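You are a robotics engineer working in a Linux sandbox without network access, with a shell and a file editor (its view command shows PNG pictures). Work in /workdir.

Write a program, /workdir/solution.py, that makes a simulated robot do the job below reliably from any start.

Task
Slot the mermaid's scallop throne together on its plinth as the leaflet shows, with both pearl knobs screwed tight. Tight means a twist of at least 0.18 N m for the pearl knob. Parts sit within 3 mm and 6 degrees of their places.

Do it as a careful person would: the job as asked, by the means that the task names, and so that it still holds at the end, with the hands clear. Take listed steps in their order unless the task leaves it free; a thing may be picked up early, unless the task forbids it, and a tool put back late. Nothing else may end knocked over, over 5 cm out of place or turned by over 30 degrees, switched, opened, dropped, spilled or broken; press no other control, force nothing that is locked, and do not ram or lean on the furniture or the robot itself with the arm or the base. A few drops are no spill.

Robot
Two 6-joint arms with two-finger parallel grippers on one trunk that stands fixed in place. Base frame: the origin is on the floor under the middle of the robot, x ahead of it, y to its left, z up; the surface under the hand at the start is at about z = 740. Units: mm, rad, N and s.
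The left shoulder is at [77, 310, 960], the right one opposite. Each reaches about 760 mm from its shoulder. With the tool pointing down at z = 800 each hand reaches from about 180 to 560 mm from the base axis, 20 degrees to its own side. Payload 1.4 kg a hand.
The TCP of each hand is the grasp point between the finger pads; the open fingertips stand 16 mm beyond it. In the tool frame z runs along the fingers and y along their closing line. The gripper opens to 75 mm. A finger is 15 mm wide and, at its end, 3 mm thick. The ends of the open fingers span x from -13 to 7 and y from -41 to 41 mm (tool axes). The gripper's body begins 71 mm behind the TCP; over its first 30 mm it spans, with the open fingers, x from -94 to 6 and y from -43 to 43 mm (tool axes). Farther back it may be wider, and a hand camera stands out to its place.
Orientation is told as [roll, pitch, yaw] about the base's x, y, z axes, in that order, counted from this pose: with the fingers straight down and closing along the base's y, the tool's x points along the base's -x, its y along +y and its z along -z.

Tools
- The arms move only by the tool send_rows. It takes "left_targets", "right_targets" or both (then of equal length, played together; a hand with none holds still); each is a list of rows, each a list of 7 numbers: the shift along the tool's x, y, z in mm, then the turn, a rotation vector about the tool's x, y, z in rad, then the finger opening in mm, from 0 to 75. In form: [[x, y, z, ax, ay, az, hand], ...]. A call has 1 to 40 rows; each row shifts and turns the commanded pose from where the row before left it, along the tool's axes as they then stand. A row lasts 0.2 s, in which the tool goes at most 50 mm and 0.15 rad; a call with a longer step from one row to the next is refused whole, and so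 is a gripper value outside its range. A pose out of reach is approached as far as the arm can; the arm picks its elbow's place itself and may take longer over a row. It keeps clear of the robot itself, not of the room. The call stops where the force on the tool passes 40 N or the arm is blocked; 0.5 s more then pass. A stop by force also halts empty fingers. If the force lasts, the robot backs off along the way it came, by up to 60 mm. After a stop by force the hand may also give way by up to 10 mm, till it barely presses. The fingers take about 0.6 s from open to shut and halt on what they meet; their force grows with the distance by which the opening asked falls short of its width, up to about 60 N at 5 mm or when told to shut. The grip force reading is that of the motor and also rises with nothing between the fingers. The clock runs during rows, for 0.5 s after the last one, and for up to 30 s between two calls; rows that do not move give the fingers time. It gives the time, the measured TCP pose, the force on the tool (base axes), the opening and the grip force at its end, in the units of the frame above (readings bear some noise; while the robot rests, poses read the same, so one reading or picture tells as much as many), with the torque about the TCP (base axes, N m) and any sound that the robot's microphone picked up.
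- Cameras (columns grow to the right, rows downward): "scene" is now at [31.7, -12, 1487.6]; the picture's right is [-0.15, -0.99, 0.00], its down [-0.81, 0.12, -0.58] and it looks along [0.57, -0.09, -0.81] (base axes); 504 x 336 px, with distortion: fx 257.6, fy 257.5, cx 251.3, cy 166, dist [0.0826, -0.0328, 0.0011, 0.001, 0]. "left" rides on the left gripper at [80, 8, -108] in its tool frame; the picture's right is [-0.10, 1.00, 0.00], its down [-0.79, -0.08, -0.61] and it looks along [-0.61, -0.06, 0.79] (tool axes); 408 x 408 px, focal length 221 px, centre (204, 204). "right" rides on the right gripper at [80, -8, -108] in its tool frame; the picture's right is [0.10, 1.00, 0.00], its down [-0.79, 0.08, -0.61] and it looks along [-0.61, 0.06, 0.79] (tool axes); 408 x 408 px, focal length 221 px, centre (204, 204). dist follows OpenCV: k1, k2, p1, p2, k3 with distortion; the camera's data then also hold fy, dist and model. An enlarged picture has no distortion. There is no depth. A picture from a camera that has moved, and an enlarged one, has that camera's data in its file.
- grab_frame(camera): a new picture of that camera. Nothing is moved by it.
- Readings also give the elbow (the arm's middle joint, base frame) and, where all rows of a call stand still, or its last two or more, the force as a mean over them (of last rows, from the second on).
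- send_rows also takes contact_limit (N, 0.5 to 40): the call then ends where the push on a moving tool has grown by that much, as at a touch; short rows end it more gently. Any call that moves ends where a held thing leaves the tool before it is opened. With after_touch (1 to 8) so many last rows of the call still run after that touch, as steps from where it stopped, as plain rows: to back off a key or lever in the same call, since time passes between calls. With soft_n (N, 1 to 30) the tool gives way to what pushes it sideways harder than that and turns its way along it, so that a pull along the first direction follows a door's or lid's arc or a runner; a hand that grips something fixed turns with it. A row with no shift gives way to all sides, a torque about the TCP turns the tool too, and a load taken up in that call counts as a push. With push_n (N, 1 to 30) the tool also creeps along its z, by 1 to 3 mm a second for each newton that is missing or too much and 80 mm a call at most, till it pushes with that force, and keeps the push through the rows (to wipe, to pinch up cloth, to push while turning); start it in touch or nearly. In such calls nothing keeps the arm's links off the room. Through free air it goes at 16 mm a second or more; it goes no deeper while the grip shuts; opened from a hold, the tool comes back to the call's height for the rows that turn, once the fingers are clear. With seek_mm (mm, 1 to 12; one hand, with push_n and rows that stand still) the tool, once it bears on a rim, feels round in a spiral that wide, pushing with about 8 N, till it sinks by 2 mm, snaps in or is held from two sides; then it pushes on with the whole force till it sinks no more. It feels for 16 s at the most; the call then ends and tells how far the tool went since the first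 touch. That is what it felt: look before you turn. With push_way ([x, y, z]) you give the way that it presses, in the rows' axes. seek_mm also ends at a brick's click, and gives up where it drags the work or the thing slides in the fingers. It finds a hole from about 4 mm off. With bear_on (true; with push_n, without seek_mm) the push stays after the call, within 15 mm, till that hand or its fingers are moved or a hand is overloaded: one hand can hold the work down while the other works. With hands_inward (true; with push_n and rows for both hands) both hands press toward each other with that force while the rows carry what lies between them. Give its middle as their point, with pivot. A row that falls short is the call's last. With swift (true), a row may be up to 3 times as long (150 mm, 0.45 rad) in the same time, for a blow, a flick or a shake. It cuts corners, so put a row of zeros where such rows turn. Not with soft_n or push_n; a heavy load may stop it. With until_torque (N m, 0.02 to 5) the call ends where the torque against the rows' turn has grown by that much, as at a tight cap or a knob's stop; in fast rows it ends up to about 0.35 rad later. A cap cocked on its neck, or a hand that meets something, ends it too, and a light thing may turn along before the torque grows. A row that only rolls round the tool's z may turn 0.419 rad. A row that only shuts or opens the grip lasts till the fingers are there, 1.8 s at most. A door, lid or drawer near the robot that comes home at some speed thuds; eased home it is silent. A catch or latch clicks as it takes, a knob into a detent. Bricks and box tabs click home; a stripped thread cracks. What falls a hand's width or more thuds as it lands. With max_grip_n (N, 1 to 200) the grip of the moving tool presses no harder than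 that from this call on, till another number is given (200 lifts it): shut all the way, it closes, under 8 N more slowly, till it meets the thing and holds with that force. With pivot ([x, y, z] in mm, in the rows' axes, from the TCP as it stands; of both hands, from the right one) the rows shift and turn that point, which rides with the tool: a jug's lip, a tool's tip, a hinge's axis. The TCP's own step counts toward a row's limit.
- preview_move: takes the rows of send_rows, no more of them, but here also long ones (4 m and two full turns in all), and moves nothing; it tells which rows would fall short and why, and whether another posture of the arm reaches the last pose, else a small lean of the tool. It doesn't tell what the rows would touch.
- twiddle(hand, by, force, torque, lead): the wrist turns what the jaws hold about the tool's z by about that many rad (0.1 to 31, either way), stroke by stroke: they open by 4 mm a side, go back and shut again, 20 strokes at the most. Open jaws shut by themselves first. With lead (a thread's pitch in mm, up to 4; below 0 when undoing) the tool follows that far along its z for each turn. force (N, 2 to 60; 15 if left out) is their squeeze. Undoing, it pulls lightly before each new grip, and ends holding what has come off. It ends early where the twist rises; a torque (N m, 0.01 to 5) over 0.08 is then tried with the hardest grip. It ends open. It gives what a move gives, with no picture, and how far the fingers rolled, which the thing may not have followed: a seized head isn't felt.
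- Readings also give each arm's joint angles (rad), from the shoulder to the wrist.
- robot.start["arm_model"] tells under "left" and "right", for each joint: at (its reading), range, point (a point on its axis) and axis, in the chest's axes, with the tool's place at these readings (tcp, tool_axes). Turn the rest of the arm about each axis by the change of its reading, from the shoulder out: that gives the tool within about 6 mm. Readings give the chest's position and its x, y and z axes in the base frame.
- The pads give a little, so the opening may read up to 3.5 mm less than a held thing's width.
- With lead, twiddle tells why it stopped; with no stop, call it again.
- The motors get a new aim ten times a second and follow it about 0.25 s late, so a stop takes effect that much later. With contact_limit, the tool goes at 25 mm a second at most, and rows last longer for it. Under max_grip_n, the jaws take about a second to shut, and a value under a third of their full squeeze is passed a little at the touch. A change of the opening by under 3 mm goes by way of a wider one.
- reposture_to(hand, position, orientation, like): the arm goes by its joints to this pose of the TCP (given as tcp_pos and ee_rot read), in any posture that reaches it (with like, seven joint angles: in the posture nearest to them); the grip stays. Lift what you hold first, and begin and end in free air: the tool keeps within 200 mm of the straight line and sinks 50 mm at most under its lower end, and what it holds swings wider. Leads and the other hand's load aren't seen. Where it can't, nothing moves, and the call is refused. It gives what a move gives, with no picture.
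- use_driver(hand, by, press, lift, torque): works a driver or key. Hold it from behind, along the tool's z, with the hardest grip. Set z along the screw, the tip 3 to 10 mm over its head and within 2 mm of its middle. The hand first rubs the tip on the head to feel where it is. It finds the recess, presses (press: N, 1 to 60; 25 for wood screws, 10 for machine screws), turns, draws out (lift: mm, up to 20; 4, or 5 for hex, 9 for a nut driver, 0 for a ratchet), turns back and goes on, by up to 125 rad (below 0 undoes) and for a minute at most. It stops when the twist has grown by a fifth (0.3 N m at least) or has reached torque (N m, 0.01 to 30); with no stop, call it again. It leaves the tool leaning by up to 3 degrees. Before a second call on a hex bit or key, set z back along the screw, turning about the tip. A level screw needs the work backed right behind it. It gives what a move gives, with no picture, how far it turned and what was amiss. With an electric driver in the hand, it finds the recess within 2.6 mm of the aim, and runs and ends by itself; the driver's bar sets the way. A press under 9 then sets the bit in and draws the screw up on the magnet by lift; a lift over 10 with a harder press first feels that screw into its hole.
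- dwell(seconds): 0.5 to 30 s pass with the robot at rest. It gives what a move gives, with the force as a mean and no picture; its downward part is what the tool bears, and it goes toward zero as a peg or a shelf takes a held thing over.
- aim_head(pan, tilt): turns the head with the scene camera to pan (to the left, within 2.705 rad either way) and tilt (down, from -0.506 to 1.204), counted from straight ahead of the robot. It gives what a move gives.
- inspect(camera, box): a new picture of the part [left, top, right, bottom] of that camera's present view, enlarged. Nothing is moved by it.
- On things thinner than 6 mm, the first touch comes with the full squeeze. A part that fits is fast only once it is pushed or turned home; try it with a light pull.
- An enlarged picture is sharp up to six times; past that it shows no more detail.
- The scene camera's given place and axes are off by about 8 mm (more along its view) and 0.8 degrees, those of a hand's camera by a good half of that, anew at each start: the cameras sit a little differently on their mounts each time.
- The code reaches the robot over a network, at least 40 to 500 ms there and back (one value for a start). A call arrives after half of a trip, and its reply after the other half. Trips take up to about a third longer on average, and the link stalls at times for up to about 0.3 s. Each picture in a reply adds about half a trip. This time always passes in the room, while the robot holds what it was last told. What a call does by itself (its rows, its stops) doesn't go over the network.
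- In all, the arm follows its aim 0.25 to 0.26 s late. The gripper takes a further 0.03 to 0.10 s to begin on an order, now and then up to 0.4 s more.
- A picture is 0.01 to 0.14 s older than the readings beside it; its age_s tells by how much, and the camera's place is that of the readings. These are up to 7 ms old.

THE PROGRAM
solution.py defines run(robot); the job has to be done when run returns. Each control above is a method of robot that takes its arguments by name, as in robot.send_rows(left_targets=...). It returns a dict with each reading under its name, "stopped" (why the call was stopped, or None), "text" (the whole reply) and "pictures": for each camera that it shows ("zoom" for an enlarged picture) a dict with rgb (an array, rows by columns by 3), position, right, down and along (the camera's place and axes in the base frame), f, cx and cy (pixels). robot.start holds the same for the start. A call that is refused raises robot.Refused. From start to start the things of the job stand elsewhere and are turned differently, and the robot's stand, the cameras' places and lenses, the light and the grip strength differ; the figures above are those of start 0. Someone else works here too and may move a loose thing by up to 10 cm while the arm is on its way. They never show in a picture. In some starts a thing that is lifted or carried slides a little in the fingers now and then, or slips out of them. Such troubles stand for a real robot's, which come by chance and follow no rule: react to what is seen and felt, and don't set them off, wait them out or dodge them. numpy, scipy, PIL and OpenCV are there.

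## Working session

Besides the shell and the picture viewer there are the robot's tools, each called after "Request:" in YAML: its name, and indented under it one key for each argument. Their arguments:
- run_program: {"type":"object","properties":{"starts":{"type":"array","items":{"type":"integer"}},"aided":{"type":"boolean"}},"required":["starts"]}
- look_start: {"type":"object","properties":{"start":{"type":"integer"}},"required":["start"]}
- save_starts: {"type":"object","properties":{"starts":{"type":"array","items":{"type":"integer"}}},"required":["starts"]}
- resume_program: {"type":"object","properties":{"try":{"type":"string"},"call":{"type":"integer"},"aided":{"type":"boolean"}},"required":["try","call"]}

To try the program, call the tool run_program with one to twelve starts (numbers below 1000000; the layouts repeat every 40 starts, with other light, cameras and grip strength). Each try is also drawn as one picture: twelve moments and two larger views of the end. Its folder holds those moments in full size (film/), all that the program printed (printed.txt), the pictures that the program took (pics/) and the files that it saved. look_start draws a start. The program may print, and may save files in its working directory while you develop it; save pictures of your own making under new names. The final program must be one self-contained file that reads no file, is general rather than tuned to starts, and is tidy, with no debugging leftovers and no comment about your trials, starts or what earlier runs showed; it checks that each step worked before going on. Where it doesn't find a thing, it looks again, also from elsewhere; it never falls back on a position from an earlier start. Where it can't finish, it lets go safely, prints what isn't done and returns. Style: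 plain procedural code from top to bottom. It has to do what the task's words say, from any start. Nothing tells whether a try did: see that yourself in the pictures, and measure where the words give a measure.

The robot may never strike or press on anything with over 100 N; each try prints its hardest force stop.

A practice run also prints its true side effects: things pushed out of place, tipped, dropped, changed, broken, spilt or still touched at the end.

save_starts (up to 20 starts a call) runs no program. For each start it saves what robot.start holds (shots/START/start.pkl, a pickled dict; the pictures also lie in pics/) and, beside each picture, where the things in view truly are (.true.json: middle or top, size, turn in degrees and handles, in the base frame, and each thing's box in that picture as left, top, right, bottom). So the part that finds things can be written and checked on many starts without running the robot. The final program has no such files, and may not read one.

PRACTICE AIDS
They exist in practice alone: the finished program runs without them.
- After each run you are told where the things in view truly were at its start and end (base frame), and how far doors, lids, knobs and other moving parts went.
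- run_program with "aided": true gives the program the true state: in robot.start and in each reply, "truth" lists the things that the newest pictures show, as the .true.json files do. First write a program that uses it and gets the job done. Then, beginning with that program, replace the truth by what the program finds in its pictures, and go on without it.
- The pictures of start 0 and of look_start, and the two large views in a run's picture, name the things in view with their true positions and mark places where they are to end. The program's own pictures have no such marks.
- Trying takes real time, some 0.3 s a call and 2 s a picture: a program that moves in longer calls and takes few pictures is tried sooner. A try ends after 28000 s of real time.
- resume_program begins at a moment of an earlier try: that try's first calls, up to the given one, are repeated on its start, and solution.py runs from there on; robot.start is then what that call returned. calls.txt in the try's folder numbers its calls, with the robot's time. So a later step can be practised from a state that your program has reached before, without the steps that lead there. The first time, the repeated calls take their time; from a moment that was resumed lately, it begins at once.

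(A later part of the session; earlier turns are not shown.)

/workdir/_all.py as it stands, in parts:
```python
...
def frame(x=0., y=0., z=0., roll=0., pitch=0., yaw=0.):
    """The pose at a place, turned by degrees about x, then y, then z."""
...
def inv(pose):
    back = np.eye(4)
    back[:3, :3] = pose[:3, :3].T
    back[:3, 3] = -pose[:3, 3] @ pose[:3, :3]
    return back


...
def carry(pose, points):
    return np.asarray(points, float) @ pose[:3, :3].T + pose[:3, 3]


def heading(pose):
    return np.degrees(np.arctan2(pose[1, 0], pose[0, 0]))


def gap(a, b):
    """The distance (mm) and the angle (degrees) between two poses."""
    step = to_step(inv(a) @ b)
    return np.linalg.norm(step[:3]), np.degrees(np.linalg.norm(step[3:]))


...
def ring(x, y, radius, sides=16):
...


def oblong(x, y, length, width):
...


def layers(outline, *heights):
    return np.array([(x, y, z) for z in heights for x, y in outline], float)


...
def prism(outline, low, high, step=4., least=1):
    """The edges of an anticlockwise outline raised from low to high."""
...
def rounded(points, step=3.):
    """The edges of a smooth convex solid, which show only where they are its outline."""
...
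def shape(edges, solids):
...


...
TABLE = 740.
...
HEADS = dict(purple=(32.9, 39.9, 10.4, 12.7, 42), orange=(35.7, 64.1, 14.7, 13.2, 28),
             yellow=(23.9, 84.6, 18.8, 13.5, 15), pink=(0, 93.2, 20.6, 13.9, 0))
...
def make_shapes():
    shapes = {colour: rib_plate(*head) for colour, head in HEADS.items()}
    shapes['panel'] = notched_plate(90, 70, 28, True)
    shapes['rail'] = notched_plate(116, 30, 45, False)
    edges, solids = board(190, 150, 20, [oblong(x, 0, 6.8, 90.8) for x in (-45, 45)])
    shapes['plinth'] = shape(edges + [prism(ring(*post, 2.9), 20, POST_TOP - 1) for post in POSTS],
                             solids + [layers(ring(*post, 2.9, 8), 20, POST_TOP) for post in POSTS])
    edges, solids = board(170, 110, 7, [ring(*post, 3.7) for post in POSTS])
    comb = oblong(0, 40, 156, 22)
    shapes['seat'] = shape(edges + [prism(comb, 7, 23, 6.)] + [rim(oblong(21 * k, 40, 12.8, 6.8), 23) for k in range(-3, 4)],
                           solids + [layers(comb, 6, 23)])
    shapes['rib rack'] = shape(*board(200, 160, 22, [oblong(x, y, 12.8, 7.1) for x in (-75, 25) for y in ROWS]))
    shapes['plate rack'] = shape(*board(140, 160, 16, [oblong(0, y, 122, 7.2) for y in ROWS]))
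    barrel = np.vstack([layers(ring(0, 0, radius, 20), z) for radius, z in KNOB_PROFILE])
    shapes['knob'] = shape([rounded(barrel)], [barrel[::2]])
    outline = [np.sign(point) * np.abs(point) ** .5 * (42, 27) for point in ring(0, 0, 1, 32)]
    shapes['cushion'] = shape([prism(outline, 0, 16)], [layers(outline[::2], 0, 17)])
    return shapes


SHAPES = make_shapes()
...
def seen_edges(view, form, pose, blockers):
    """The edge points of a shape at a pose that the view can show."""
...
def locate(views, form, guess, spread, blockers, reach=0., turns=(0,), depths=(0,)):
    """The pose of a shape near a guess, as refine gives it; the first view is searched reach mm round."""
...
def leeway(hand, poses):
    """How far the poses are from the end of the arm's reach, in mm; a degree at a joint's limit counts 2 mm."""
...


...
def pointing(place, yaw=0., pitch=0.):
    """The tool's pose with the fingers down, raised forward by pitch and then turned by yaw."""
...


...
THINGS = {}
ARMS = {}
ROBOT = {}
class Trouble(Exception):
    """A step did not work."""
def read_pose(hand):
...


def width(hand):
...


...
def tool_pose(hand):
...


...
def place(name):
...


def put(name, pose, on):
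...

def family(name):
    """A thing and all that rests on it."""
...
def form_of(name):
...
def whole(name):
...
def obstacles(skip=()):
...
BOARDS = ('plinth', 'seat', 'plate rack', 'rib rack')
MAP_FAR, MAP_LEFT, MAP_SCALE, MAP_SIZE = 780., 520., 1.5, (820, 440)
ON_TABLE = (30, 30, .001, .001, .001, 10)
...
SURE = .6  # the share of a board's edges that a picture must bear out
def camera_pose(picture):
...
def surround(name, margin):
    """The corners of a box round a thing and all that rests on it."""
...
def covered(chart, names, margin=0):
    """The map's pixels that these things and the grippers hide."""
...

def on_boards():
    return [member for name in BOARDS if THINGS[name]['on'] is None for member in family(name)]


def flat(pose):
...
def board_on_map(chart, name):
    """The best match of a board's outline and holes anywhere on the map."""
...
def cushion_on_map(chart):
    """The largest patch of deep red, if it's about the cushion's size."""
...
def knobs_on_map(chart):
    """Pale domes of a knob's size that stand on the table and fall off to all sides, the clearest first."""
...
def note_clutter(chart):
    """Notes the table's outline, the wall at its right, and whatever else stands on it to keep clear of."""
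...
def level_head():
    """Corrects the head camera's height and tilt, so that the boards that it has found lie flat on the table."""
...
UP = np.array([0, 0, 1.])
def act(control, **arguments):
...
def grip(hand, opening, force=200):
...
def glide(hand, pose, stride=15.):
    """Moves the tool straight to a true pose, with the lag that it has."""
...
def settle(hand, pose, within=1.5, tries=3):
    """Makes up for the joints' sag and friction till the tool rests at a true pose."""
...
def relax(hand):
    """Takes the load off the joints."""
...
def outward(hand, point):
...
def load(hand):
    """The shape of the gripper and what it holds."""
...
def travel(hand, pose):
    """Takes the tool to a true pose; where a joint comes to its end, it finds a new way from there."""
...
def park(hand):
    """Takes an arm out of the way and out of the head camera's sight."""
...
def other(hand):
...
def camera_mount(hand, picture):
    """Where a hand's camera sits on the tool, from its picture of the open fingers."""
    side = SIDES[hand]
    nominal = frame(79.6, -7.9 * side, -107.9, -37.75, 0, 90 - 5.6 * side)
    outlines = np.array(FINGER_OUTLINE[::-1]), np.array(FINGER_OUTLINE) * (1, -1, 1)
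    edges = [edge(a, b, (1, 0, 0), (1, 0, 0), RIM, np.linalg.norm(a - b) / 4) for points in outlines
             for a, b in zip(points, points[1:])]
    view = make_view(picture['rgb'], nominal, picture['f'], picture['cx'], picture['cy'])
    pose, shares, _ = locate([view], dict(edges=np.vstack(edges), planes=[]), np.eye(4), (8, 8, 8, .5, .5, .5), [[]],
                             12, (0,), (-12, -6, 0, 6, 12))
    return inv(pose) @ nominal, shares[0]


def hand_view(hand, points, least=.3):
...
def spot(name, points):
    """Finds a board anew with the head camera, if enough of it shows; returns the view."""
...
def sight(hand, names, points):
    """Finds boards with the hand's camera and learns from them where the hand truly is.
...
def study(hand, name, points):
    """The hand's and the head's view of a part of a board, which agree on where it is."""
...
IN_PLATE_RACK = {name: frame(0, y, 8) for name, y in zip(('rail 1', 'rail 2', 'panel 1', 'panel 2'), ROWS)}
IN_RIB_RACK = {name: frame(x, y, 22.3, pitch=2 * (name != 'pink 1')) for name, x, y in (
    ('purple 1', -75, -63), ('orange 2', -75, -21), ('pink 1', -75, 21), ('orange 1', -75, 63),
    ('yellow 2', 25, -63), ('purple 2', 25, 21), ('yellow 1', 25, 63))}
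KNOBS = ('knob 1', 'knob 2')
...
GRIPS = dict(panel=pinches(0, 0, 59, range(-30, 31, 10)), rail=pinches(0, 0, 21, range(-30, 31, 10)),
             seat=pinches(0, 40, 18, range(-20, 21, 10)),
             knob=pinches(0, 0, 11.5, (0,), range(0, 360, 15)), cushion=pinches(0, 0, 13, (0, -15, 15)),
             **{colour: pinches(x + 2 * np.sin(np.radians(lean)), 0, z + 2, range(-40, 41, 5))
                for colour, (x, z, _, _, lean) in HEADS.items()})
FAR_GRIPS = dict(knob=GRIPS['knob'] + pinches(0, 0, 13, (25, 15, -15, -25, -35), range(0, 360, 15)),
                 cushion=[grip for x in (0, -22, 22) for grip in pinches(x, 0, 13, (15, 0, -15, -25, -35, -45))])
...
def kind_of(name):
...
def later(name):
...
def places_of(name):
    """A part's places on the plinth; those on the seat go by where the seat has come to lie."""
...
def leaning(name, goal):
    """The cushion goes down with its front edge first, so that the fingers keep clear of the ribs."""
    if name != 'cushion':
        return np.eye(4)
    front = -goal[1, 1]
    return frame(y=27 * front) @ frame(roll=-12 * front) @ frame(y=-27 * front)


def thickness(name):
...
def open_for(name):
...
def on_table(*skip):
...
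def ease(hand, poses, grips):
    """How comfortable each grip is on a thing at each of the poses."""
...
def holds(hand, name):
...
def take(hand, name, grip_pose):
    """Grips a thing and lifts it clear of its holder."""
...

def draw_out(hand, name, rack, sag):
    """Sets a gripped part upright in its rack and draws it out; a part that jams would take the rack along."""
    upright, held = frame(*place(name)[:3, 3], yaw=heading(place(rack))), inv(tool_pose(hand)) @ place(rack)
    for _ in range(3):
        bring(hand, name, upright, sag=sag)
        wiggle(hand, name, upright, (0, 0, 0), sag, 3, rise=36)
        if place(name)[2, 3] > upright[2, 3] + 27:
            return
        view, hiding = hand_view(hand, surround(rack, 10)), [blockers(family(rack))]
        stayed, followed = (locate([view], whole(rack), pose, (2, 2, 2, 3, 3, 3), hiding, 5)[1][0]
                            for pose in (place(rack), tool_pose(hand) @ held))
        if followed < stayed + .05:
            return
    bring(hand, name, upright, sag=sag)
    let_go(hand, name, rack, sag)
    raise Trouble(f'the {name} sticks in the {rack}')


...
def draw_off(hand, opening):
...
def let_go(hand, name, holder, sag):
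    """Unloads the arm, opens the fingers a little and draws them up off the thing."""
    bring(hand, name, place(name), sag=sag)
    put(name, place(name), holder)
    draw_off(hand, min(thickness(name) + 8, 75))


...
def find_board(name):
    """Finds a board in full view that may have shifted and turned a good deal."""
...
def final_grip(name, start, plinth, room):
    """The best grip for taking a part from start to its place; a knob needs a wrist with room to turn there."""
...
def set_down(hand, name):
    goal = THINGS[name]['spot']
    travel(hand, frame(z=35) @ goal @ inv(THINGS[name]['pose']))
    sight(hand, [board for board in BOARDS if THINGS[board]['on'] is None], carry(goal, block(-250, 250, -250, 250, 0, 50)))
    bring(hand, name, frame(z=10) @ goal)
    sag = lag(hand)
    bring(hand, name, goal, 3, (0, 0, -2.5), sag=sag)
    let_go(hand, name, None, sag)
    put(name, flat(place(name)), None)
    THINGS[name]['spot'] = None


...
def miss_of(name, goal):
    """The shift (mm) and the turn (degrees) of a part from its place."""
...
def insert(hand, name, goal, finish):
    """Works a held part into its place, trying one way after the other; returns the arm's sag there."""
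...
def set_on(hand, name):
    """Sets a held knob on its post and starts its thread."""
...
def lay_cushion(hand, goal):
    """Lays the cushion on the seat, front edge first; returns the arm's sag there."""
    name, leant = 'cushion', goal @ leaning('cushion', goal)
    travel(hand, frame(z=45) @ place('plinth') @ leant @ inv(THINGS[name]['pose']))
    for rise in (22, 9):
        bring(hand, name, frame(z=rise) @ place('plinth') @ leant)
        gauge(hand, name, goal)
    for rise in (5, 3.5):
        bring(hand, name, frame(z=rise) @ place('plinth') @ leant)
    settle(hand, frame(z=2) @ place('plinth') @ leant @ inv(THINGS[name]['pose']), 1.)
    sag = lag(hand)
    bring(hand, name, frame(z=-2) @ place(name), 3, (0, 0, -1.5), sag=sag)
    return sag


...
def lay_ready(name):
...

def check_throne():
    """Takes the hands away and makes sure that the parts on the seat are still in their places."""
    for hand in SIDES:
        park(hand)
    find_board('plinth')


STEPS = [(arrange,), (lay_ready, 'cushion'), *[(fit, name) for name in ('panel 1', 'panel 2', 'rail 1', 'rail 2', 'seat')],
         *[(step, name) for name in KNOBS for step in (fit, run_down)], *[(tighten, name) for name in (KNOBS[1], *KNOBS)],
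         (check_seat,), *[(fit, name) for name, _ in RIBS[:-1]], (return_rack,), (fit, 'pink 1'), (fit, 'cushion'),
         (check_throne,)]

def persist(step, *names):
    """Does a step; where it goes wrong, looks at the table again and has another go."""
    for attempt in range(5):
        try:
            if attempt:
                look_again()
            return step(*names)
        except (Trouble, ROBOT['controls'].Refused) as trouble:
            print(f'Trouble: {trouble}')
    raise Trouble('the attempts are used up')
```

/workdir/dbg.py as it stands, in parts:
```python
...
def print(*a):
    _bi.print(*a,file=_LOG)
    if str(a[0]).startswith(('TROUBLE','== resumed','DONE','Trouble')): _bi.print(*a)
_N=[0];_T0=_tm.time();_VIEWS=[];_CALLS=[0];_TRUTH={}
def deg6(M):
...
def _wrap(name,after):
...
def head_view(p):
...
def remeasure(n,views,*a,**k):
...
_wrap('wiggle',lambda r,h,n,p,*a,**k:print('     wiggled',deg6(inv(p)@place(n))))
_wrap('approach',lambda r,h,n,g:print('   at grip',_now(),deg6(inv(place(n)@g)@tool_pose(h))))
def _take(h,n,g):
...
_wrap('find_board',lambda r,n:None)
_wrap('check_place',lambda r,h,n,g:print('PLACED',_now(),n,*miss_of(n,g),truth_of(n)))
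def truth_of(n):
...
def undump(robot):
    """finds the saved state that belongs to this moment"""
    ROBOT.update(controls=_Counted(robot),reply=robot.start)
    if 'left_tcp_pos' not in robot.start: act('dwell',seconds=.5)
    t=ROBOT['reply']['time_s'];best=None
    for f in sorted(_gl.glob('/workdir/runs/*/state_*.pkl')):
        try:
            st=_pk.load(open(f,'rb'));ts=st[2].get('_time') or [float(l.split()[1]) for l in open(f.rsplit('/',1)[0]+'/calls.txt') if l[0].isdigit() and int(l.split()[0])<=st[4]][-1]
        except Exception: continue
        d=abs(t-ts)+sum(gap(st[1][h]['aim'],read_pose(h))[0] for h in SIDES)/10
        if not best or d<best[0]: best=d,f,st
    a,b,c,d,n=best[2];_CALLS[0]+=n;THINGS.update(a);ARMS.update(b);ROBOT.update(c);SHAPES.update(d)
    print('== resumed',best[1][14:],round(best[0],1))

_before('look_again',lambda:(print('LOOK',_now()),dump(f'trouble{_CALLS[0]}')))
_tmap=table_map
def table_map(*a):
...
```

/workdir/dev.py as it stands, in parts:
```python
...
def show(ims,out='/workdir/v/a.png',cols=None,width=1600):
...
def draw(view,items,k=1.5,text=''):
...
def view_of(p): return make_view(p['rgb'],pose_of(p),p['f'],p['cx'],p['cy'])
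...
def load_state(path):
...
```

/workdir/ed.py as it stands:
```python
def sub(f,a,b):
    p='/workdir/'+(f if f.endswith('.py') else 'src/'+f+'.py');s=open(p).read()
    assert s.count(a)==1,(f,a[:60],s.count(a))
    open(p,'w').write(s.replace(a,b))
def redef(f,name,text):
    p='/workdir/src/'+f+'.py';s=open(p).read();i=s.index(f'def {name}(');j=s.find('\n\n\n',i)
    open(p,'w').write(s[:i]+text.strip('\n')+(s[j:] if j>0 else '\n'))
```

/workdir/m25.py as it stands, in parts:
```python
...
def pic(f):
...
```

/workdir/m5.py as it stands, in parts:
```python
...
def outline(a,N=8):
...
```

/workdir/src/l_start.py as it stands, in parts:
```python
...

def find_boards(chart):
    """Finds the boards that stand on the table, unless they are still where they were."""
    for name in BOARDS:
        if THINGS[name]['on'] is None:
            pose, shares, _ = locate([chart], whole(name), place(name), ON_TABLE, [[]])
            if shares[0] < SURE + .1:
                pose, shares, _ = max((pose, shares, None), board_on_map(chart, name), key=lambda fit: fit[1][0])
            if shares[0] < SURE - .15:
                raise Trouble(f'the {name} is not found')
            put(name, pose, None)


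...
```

View /workdir/v/a.png

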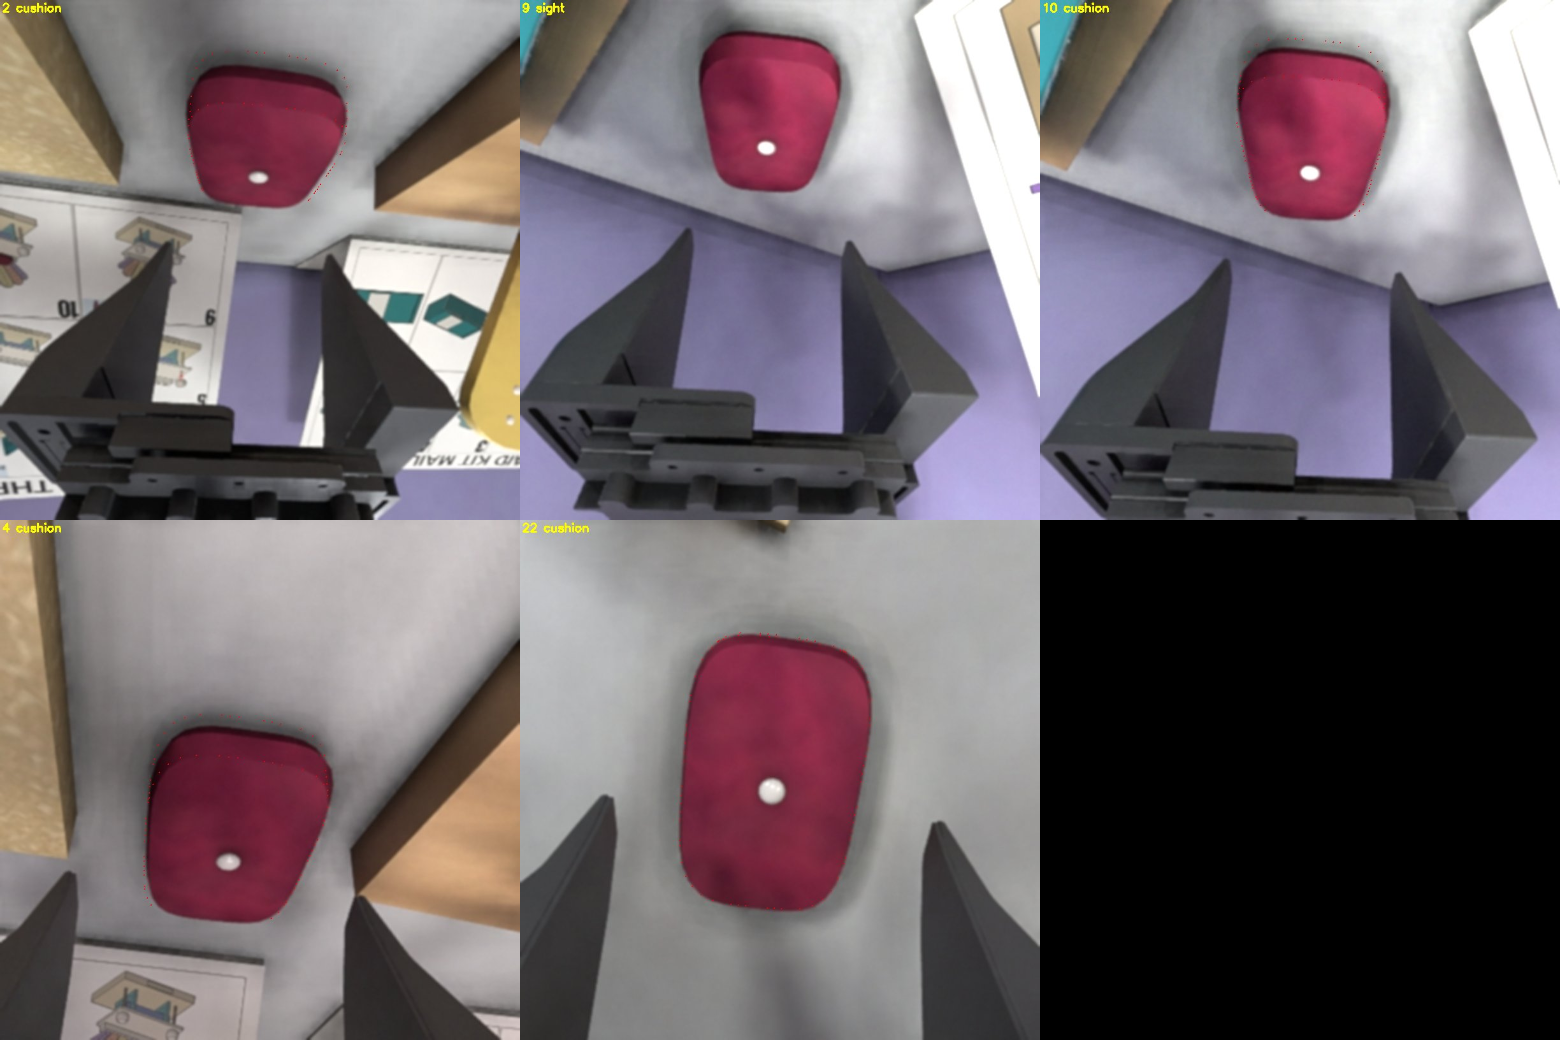

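```bash
cd /workdir; cat > m28.py <<'E'
from m25 import *
V=[]
for f in sorted(glob.glob('runs/03[012]_*/pics/*zoom.json')):
    j=json.load(open(f))
    if j['position'][2]>1000: continue
    p=pic(f);r,g,b=np.moveaxis(cv2.GaussianBlur(p['rgb'].astype(np.float32),(0,0),1)+3,2,0);m=((r>2.1*g)&(b>.85*g)&(b<.75*r)).astype(np.uint8)
    cs=cv2.findContours(m,cv2.RETR_EXTERNAL,cv2.CHAIN_APPROX_NONE)[0]
    if not cs: continue
    c=max(cs,key=cv2.contourArea)
    if cv2.contourArea(c)<.04*m.size or c.min()<5 or c.max()>400: continue
    v=view_of(p);u=c[:,0].astype(float);ray=np.c_[(u-v['centre'])/v['focal'],np.ones(len(u))]@v['pose'][:3,:3].T;P=v['pose'][:3,3]+ray*((748-v['pose'][2,3])/ray[:,2])[:,None]
    (x,y),(w,h),a=cv2.minAreaRect(P[:,:2].astype(np.float32))
    if not (70<max(w,h)<125 and 45<min(w,h)<72): continue
    V.append((v,frame(x,y,TABLE,yaw=a+90*(h>w))))
print(len(V))
def form(d0,z0,z1,d1,h,a=42,b=27,crease=True):
    O=np.array([np.sign(p)*np.abs(p)**.5 for p in ring(0,0,1,32)])
    pts=np.vstack([layers(O*(a-d,b-d*b/a),z) for d,z in ((d0,0),(0,z0),(0,z1+.01),(d1,h))])
    return shape([rounded(pts,3.)],[pts])
F0=form(3,8,8,3,16)
P=[]
for v,g in V[:14]:
    p,s,_=locate([v],F0,g,(30,30,10,2,2,8),[[]],14,(-4,0,4),(-10,0,10));p,s,_=locate([v],F0,p,(30,30,10,1,1,8),[[]]);P.append(p);print(s,deg6(inv(g)@p))
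def score(*a):
    F=form(*a);S=[]
    for (v,g),p in zip(V,P):
        q=locate([v],F,p,(30,30,10,1,1,8),[[]])[0];S.append(locate([v],F,q,(30,30,10,1,1,8),[[]])[1][0])
    return np.mean(S)
x=[3,8,8,3,16,42];best=score(*x)
for it in range(3):
    for k in range(6):
        for d in (-1,1):
            while True:
                y=list(x);y[k]+=d*(1 if k<5 else .5)
                if y[1]>y[2]: y[1]=y[2]=y[k]
                if min(y)<0 or y[2]>=y[4]: break
                s=score(*y)
                if s>best+.001: x,best=y,s
                else: break
    print(x,best)
F=form(*x);show([draw(v,[(seen_edges(v,F,q,[]),q)],1.3) for (v,g),p in list(zip(V,P))[:6] for q in [locate([v],F,p,(30,30,10,1,1,8),[[]])[0]]],cols=3)
E
timeout 550 python3 m28.py 2>&1 | head -30
```

```text
7
[0.91] [-6.75 -0.57  9.08 -0.39  3.65 -0.08]
[0.87] [13.94  1.25  5.45  2.27 -3.53  0.39]
[0.87] [13.74  1.25  5.38  2.18 -3.53  0.34]
[0.93] [10.12 -0.22  6.39  2.62 -2.96 -0.14]
[0.93] [10.16 -0.22  6.41  2.66 -2.99 -0.19]
[0.91] [10.28  1.92  6.68 -1.62 -2.99  0.23]
[0.91] [ 2.81  0.07  8.2   0.7  -1.51 -0.35]
[4, 7, 9, 3, 16, 42] 0.9280718975299885
[3, 6, 9, 3, 16, 42] 0.9456110330273565
[3, 6, 9, 3, 16, 42] 0.9456110330273565
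```

```bash
cd /workdir
python3 - <<'E'
from ed import *
sub('b_shapes','''    outline = [np.sign(point) * np.abs(point) ** .5 * (42, 27) for point in ring(0, 0, 1, 32)]
    shapes['cushion'] = shape([prism(outline, 0, 16)], [layers(outline[::2], 0, 17)])
''','''    outline = np.array([np.sign(point) * np.abs(point) ** .5 * (42, 27) for point in ring(0, 0, 1, 32)])
    barrel = np.vstack([layers(outline, 6, 9), layers(outline * .93, 0, 16)])
    shapes['cushion'] = shape([rounded(barrel)], [barrel[::2]])
''')
sub('i_plan',"return frame(y=27 * front) @ frame(roll=-12 * front) @ frame(y=-27 * front)","return frame(y=25 * front) @ frame(roll=-12 * front) @ frame(y=-25 * front)")
redef('f_survey','table_map','''
def map_from(views):
    """A view of the table from straight above a camera, pieced together from its pictures."""
    eye = views[0]['pose'][:3, 3]
    pose, focal = frame(*eye, roll=180, yaw=-90), (eye[2] - TABLE) / MAP_SCALE
    centre = np.array([MAP_LEFT - eye[1], MAP_FAR - eye[0]]) / MAP_SCALE
    image = np.zeros((*MAP_SIZE[::-1], 3), np.float32)
    for view in views:
        into, out_of = ([[f, 0, c[0]], [0, f, c[1]], [0, 0, 1]] for f, c in ((focal, centre), (view['focal'], view['centre'])))
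        warp = into @ pose[:3, :3].T @ view['pose'][:3, :3] @ np.linalg.inv(out_of)
        cv2.warpPerspective(view['image'] / view['gain'], warp, MAP_SIZE, image, cv2.INTER_LINEAR, cv2.BORDER_TRANSPARENT)
    return dict(image=image * (130 / float(np.percentile(image[image > 0], 75))), pose=pose, focal=focal, centre=centre)


def table_map():
    return map_from([head_view(layers(oblong(430, y, 540, 420), TABLE)) for y in (-440, 280, -80)])
''')
redef('f_survey','on_boards','''
def loose_boards():
    return [name for name in BOARDS if THINGS[name]['on'] is None]


def on_boards():
    return [member for name in loose_boards() for member in family(name)]
''')
redef('j_handle','approach','''
def approach(hand, name, grip_pose, opening=None):
    """Brings the open fingers round a thing, which is found anew from just above."""
    holder, kind = THINGS[name]['on'], kind_of(name)
    park(other(hand))
    ARMS[hand]['opening'] = opening or open_for(name)
    rise = np.vstack(form_of(name)['solids'])[:, 2].max() - grip_pose[2, 3] + 42
    travel(hand, frame(z=rise) @ place(name) @ grip_pose)
    if holder:
        remeasure(name, study(hand, holder, surround(holder, 10)), (3, .5, .3, 2, 2, 1))
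    elif name in BOARDS:
        study(hand, name, surround(name, 15))
    else:
        sight(hand, loose_boards(), surround(name, 250))
        if not remeasure(name, [hand_view(hand, surround(name, 25))], ON_TABLE[:5] + (10 * (kind != 'knob'),), 18):
            ROBOT['empty spots'].append(place(name))
            raise Trouble(f'the {name} is not where it was')
    pose = place(name) @ grip_pose
    glide(hand, frame(z=rise - 22) @ pose)
    settle(hand, frame(z=rise - 26) @ pose, 2.5, 2)
    glide(hand, pose, 6)
    settle(hand, pose)
    if gap(tool_pose(hand), pose)[0] > 5:
        raise Trouble(f'the fingers do not get round the {name}')
''')
sub('j_handle',"[board for board in BOARDS if THINGS[board]['on'] is None], carry(goal","loose_boards(), carry(goal")
sub('j_handle','''def draw_out(hand, name, rack, sag):
    """Sets a gripped part upright in its rack and draws it out; a part that jams would take the rack along."""
    upright, held = frame(*place(name)[:3, 3], yaw=heading(place(rack))), inv(tool_pose(hand)) @ place(rack)
''','''def draw_out(hand, name, rack, sag):
    """Sets a gripped part upright in its rack and draws it out; a part that jams would take the rack along."""
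    square = heading(place(rack)) + 90 * round((heading(place(name)) - heading(place(rack))) / 90)
    upright, held = frame(*place(name)[:3, 3], yaw=square), inv(tool_pose(hand)) @ place(rack)
''')
sub('j_handle',"draw_off(hand, min(thickness(name) + 8, 75))","draw_off(hand, thickness(name) + (12 if name == 'cushion' else 8))")
redef('k_fit','check_place','''
def measure_place(hand, name, goal):
    """How far (mm, degrees) a part that has been let go is from its place; a hand over it may help to see that."""
    put(name, place('plinth') @ goal, None)
    points = surround(name, 45)
    views = [spot('plinth', points)]
    if hand:
        from_hand, seen = sight(hand, ['plinth'], points)
        views = [from_hand] * seen + views
    put(name, place('plinth') @ goal, 'plinth')
    if not (remeasure(name, views, (9, 9, .5, .5, .5, 6), 12) if name == 'cushion' else remeasure(name, views, (2,) * 6)):
        raise Trouble(f'the {name} is not seen in its place')
    return np.linalg.norm(miss_of(name, goal), axis=1)


def check_place(hand, name, goal):
    if (measure_place(hand, name, goal) > (2.6, 5.5)).any():
        raise Trouble(f'the {name} is not quite in its place')
''')
s=open('src/l_start.py').read()
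s=s[:s.index('def find_boards')]+'''LOOKOUTS = (('left', 330, 120), ('right', 330, -170), ('left', 470, 200), ('right', 470, -120), ('right', 330, -380),
            ('left', 330, 330))


def find_boards(chart):
    """Finds the boards that stand on the table, unless they are still where they were."""
    for name in loose_boards():
        pose, shares, _ = locate([chart], whole(name), place(name), ON_TABLE, [[]])
        if shares[0] < SURE + .1:
            pose, shares, _ = max((pose, shares, None), board_on_map(chart, name), key=lambda fit: fit[1][0])
        if shares[0] < SURE - .15:
            raise Trouble(f'the {name} is not found')
        put(name, pose, None)


def hand_map(hand, x, y):
    """A map of the table as a hand's camera sees it from above a point."""
    travel(hand, pointing((x, y, 990), 0, 8))
    chart = map_from([sight(hand, loose_boards(), layers(oblong(x, y, 900, 900), TABLE))[0]])
    chart['image'][covered(chart, [], 3)] = 0
    park(hand)
    return chart


def find_loose(chart):
    """Finds the cushion and the knobs that have yet to be fitted; what the head can't see, the hands look for."""
    loose = [name for name in (*KNOBS, 'cushion') if name not in THINGS or THINGS[name]['on'] is None]
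    count, cushion, knobs = len(set(loose) & set(KNOBS)), None, []

    def doubtful(pose):
        return any(gap(pose, empty)[0] < 12 for empty in ROBOT['empty spots'])

    for lookout in (None, *LOOKOUTS):
        chart = hand_map(*lookout) if lookout else chart
        cushion = cushion_on_map(chart) if cushion is None else cushion
        knobs += [pose for pose in knobs_on_map(chart) if all(gap(pose, known)[0] > 30 for known in knobs)]
        if sum(not doubtful(pose) for pose in knobs) >= count and (cushion is not None or 'cushion' not in loose):
            break
    knobs = sorted(sorted(knobs, key=doubtful)[:count], key=lambda pose: -pose[1, 3])
    for name, pose in zip(loose, knobs + [None] * (count - len(knobs)) + [cushion]):
        if pose is None:
            raise Trouble(f'the {name} is not found')
        THINGS[name] = dict(kind=name.split()[0], on=None, pose=pose)


def survey(pan):
    """Finds all things with the head turned to pan, and learns where the hands truly are."""
    THINGS.clear()
    for hand in SIDES:
        ARMS[hand]['sightings'] = []
        park(hand)
    act('aim_head', pan=pan, tilt=1.)
    ROBOT['lens'] = ROBOT['controls'].grab_frame(camera='scene')['pictures']['scene']
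    ROBOT['head'] = camera_pose(ROBOT['lens'])
    for name in BOARDS:
        THINGS[name] = dict(kind=name, on=None, pose=np.eye(4))
    for holder, parts in (('plate rack', IN_PLATE_RACK), ('rib rack', IN_RIB_RACK)):
        THINGS.update({name: dict(kind=name[:-2], on=holder, pose=pose) for name, pose in parts.items()})
    chart = table_map()
    for name in BOARDS:
        pose, shares, _ = board_on_map(chart, name)
        if shares[0] < SURE - .15:
            raise Trouble(f'the {name} is not found')
        put(name, pose, None)
    chart['pose'] = level_head() @ chart['pose']
    ROBOT['rack home'] = place('rib rack')
    find_loose(chart)
    note_clutter(chart)
    for hand, name in (('right', 'plinth'), ('left', 'rib rack')):
        middle = place(name)[:3, 3]
        way = outward(hand, middle)
        travel(hand, pointing(middle - 90 * way + 200 * UP, np.degrees(np.arctan2(way[1], way[0])), 20))
        if not sight(hand, [name], surround(name, 40))[1]:
            raise Trouble(f'the {hand} camera does not find the {name}')
        park(hand)


def set_up(robot):
    """Calibrates the hands' cameras and surveys the table, if need be with the head turned another way."""
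    ROBOT.update({'controls': robot, 'reply': robot.start, 'empty spots': []})
    for hand in SIDES:
        picture = robot.start['pictures'][hand]
        ARMS[hand] = dict(aim=read_pose(hand), opening=75, sightings=[], mount=camera_mount(hand, picture), lens=picture)
    for pan in (-.15, -.3, 0.):
        try:
            return survey(pan)
        except Trouble as trouble:
            print(f'Trouble: {trouble}')
    raise Trouble('not all things are found')


def back_off(hand):
    """Takes a hand up from its work, with what it holds; a thing that it has lost counts as lying under it."""
    relax(hand)
    for name in family(hand)[1:]:
        if not holds(hand, name):
            put(name, flat(place(name)), None)
    if tool_pose(hand)[2, 3] < 1000:
        draw_off(hand, 0 if family(hand)[1:] else np.clip(width(hand) + 10, 20, 75))
    park(hand)


def look_again():
    """Clears the view and finds all things on the table anew."""
    for hand in SIDES:
        back_off(hand)
    chart = table_map()
    find_boards(chart)
    find_loose(chart)
    for name in on_table():
        if kind_of(name) in (*HEADS, 'panel', 'rail'):
            raise Trouble(f'the {name} has been dropped')
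    for hand in SIDES:
        for name in family(hand)[1:]:
            if THINGS[name].get('spot') is not None:
                set_down(hand, name)
'''
open('src/l_start.py','w').write(s)
sub('h_sight','''    pose, shares, _ = locate([view], dict(edges=np.vstack(edges), planes=[]), np.eye(4), (8, 8, 8, .5, .5, .5), [[]],
                             12, (0,), (-12, -6, 0, 6, 12))
    return inv(pose) @ nominal, shares[0]
''','''    pose = locate([view], dict(edges=np.vstack(edges), planes=[]), np.eye(4), (8, 8, 8, .5, .5, .5), [[]],
                  12, (0,), (-12, -6, 0, 6, 12))[0]
    return inv(pose) @ nominal
''')
redef('n_job','fit','''
def centre_cushion():
    """Where the cushion lies a little off its place, shuts the fingers lightly on it and slides it over."""
    name, goal = 'cushion', THINGS['cushion']['goal']
    grips = frame(z=9.5) @ frame(roll=10 * goal[1, 1]) @ frame(z=-7.5) @ np.array(GRIPS[name])
    options = [(ease(hand, [frame(z=30) @ place(name)], [pose])[0, 0] - gap(tool_pose(hand), place(name) @ pose)[0] / 20, hand, pose)
               for hand in SIDES for pose in grips]
    _, hand, grip_pose = max(options, key=lambda option: option[0])
    aim = goal
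    for limit in (1.5, 1.7, 2., 2.3, 2.6):
        if (np.linalg.norm(miss_of(name, goal), axis=1) < (limit, 4)).all():
            return
        approach(hand, name, grip_pose, 63)
        grip(hand, 0, 6)
        settle(hand, place('plinth') @ aim @ grip_pose, .7, 4)
        draw_off(hand, 63)
        measure_place(hand, name, goal)
        aim = aim @ frame(*-.6 * miss_of(name, goal)[0][:2].clip(-3, 3))
    raise Trouble('the cushion is not quite in its place')


def fit(name):
    """Takes a part from where it is and fits it."""
    if kind_of(name) in FAR_GRIPS and THINGS[name]['on'] is None:
        lay_ready(name)
    hand = THINGS[name]['on']
    if hand not in SIDES:
        option = final_grip(name, place(name), place('plinth'), obstacles([name]))
        if not option:
            raise Trouble(f'no hand can fit the {name}')
        _, hand, grip_pose, target = option
        THINGS[name]['goal'] = min(places_of(name), key=lambda pose: gap(place('plinth') @ pose, target)[1])
        take(hand, name, grip_pose)
    goal = THINGS[name]['goal']
    if name in KNOBS:
        set_on(hand, name)
    elif name == 'cushion':
        lay_cushion(hand, goal)
    else:
        let_go(hand, name, 'plinth', insert(hand, name, goal, press_home))
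        check_place(hand, name, goal)
''')
sub('n_job','"""Lays the cushion on the seat, front edge first; returns the arm\'s sag there."""','"""Lays the cushion on the seat, front edge first."""')
sub('n_job','''sag=sag)
    return sag
''','''sag=sag)
    let_go(hand, name, 'plinth', sag)
    try:
        measure_place(hand, name, goal)
    except Trouble:
        put(name, flat(place(name)), None)
        raise
''')
redef('n_job','check_throne','''
def check_throne():
    """Takes the hands away and makes sure that the parts on the seat are still in their places."""
    for hand in SIDES:
        park(hand)
    find_board('plinth')
    view = head_view(surround('plinth', 10))
    for name in later(KNOBS[-1]):
        if not remeasure(name, [view], (1,) * 6) or (np.linalg.norm(miss_of(name, THINGS[name]['goal']), axis=1) > (3, 6)).any():
            print(f'The {name} may be out of its place.')
''')
sub('n_job',"(fit, 'cushion'),\n         (check_throne,)]","(fit, 'cushion'),\n         (centre_cushion,), (check_throne,)]")
sub('n_job',"        except (Trouble, ROBOT['controls'].Refused) as trouble:\n            print(f'Trouble: {trouble}')","        except Exception as trouble:\n            print(f'Trouble: {trouble}')")
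sub('dbg.py',"_wrap('check_place'","_wrap('measure_place'")
sub('dbg.py',"_wrap('approach',lambda r,h,n,g:","_wrap('approach',lambda r,h,n,g,*a:")
sub('dbg.py',"    if str(a[0]).startswith(","    if str(a[0]).startswith('Trouble:'):\n        import traceback as tb,sys\n        if not isinstance(sys.exc_info()[1],Trouble): _bi.print(tb.format_exc(),file=_LOG);_bi.print('BUG')\n    if str(a[0]).startswith(")
sub('dbg.py',"'DONE','Trouble'))","'DONE','Trouble','The'))")
sub('dbg.py',"ARMS.update(b);ROBOT.update(c);SHAPES.update(d)","ARMS.update(b);ROBOT.update(c);SHAPES.update(d);ROBOT.setdefault('empty spots',[])")
E
python3 -c "import dev"; grep -n "camera_mount" *.py | grep -v "solution\|_all" | head -5; python3 - <<'E'
from dev import *
load_state('runs/032_start0/state_trouble.pkl')
for h,x,y in LOOKOUTS: print(h,x,y,leeway(h,pointing((x,y,990),0,8)))
E
```

```text
x1.py:23:        m,sh=camera_mount(h,robot.start['pictures'][h]);print(h,sh)
left 330 120 29.20559938467322
right 330 -170 32.34070762782124
left 470 200 5.806260352062051
right 470 -120 -21.804553871159328
right 330 -380 34.03989959888509
left 330 330 34.783401250187126
```

```bash
cd /workdir && ls && wc -l src/*.py
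```

```text
__pycache__
_all.py
build.py
charts.pkl
dbg.py
dev.py
dry.sh
ed.py
exp.py
kin.py
lay.py
lg.sh
m1.py
m10.py
m11.py
m12.py
m13.py
m14.py
m15.py
m16.py
m17.py
m18.py
m19.py
m2.py
m20.py
m21.py
m22.py
m23.py
m24.py
m25.py
m26.py
m27.py
m28.py
m3.py
m4.py
m5.py
m6.py
m7.py
m8.py
m9.py
main1.py
main2.py
main3.py
meas.py
mont.py
ov.py
p1.txt
p2.txt
pics
runs
shots
solution.py
src
start0
v
worlds.pkl
worlds2.pkl
x1.py
x2.py
   58 src/a_geometry.py
  141 src/b_shapes.py
  169 src/c_vision.py
   72 src/d_arm.py
  174 src/e_world.py
  195 src/f_survey.py
  169 src/g_motion.py
   96 src/h_sight.py
  268 src/i_plan.py
  236 src/j_handle.py
  145 src/k_fit.py
  120 src/l_start.py
  116 src/m_knob.py
  121 src/n_job.py
 2080 total
```

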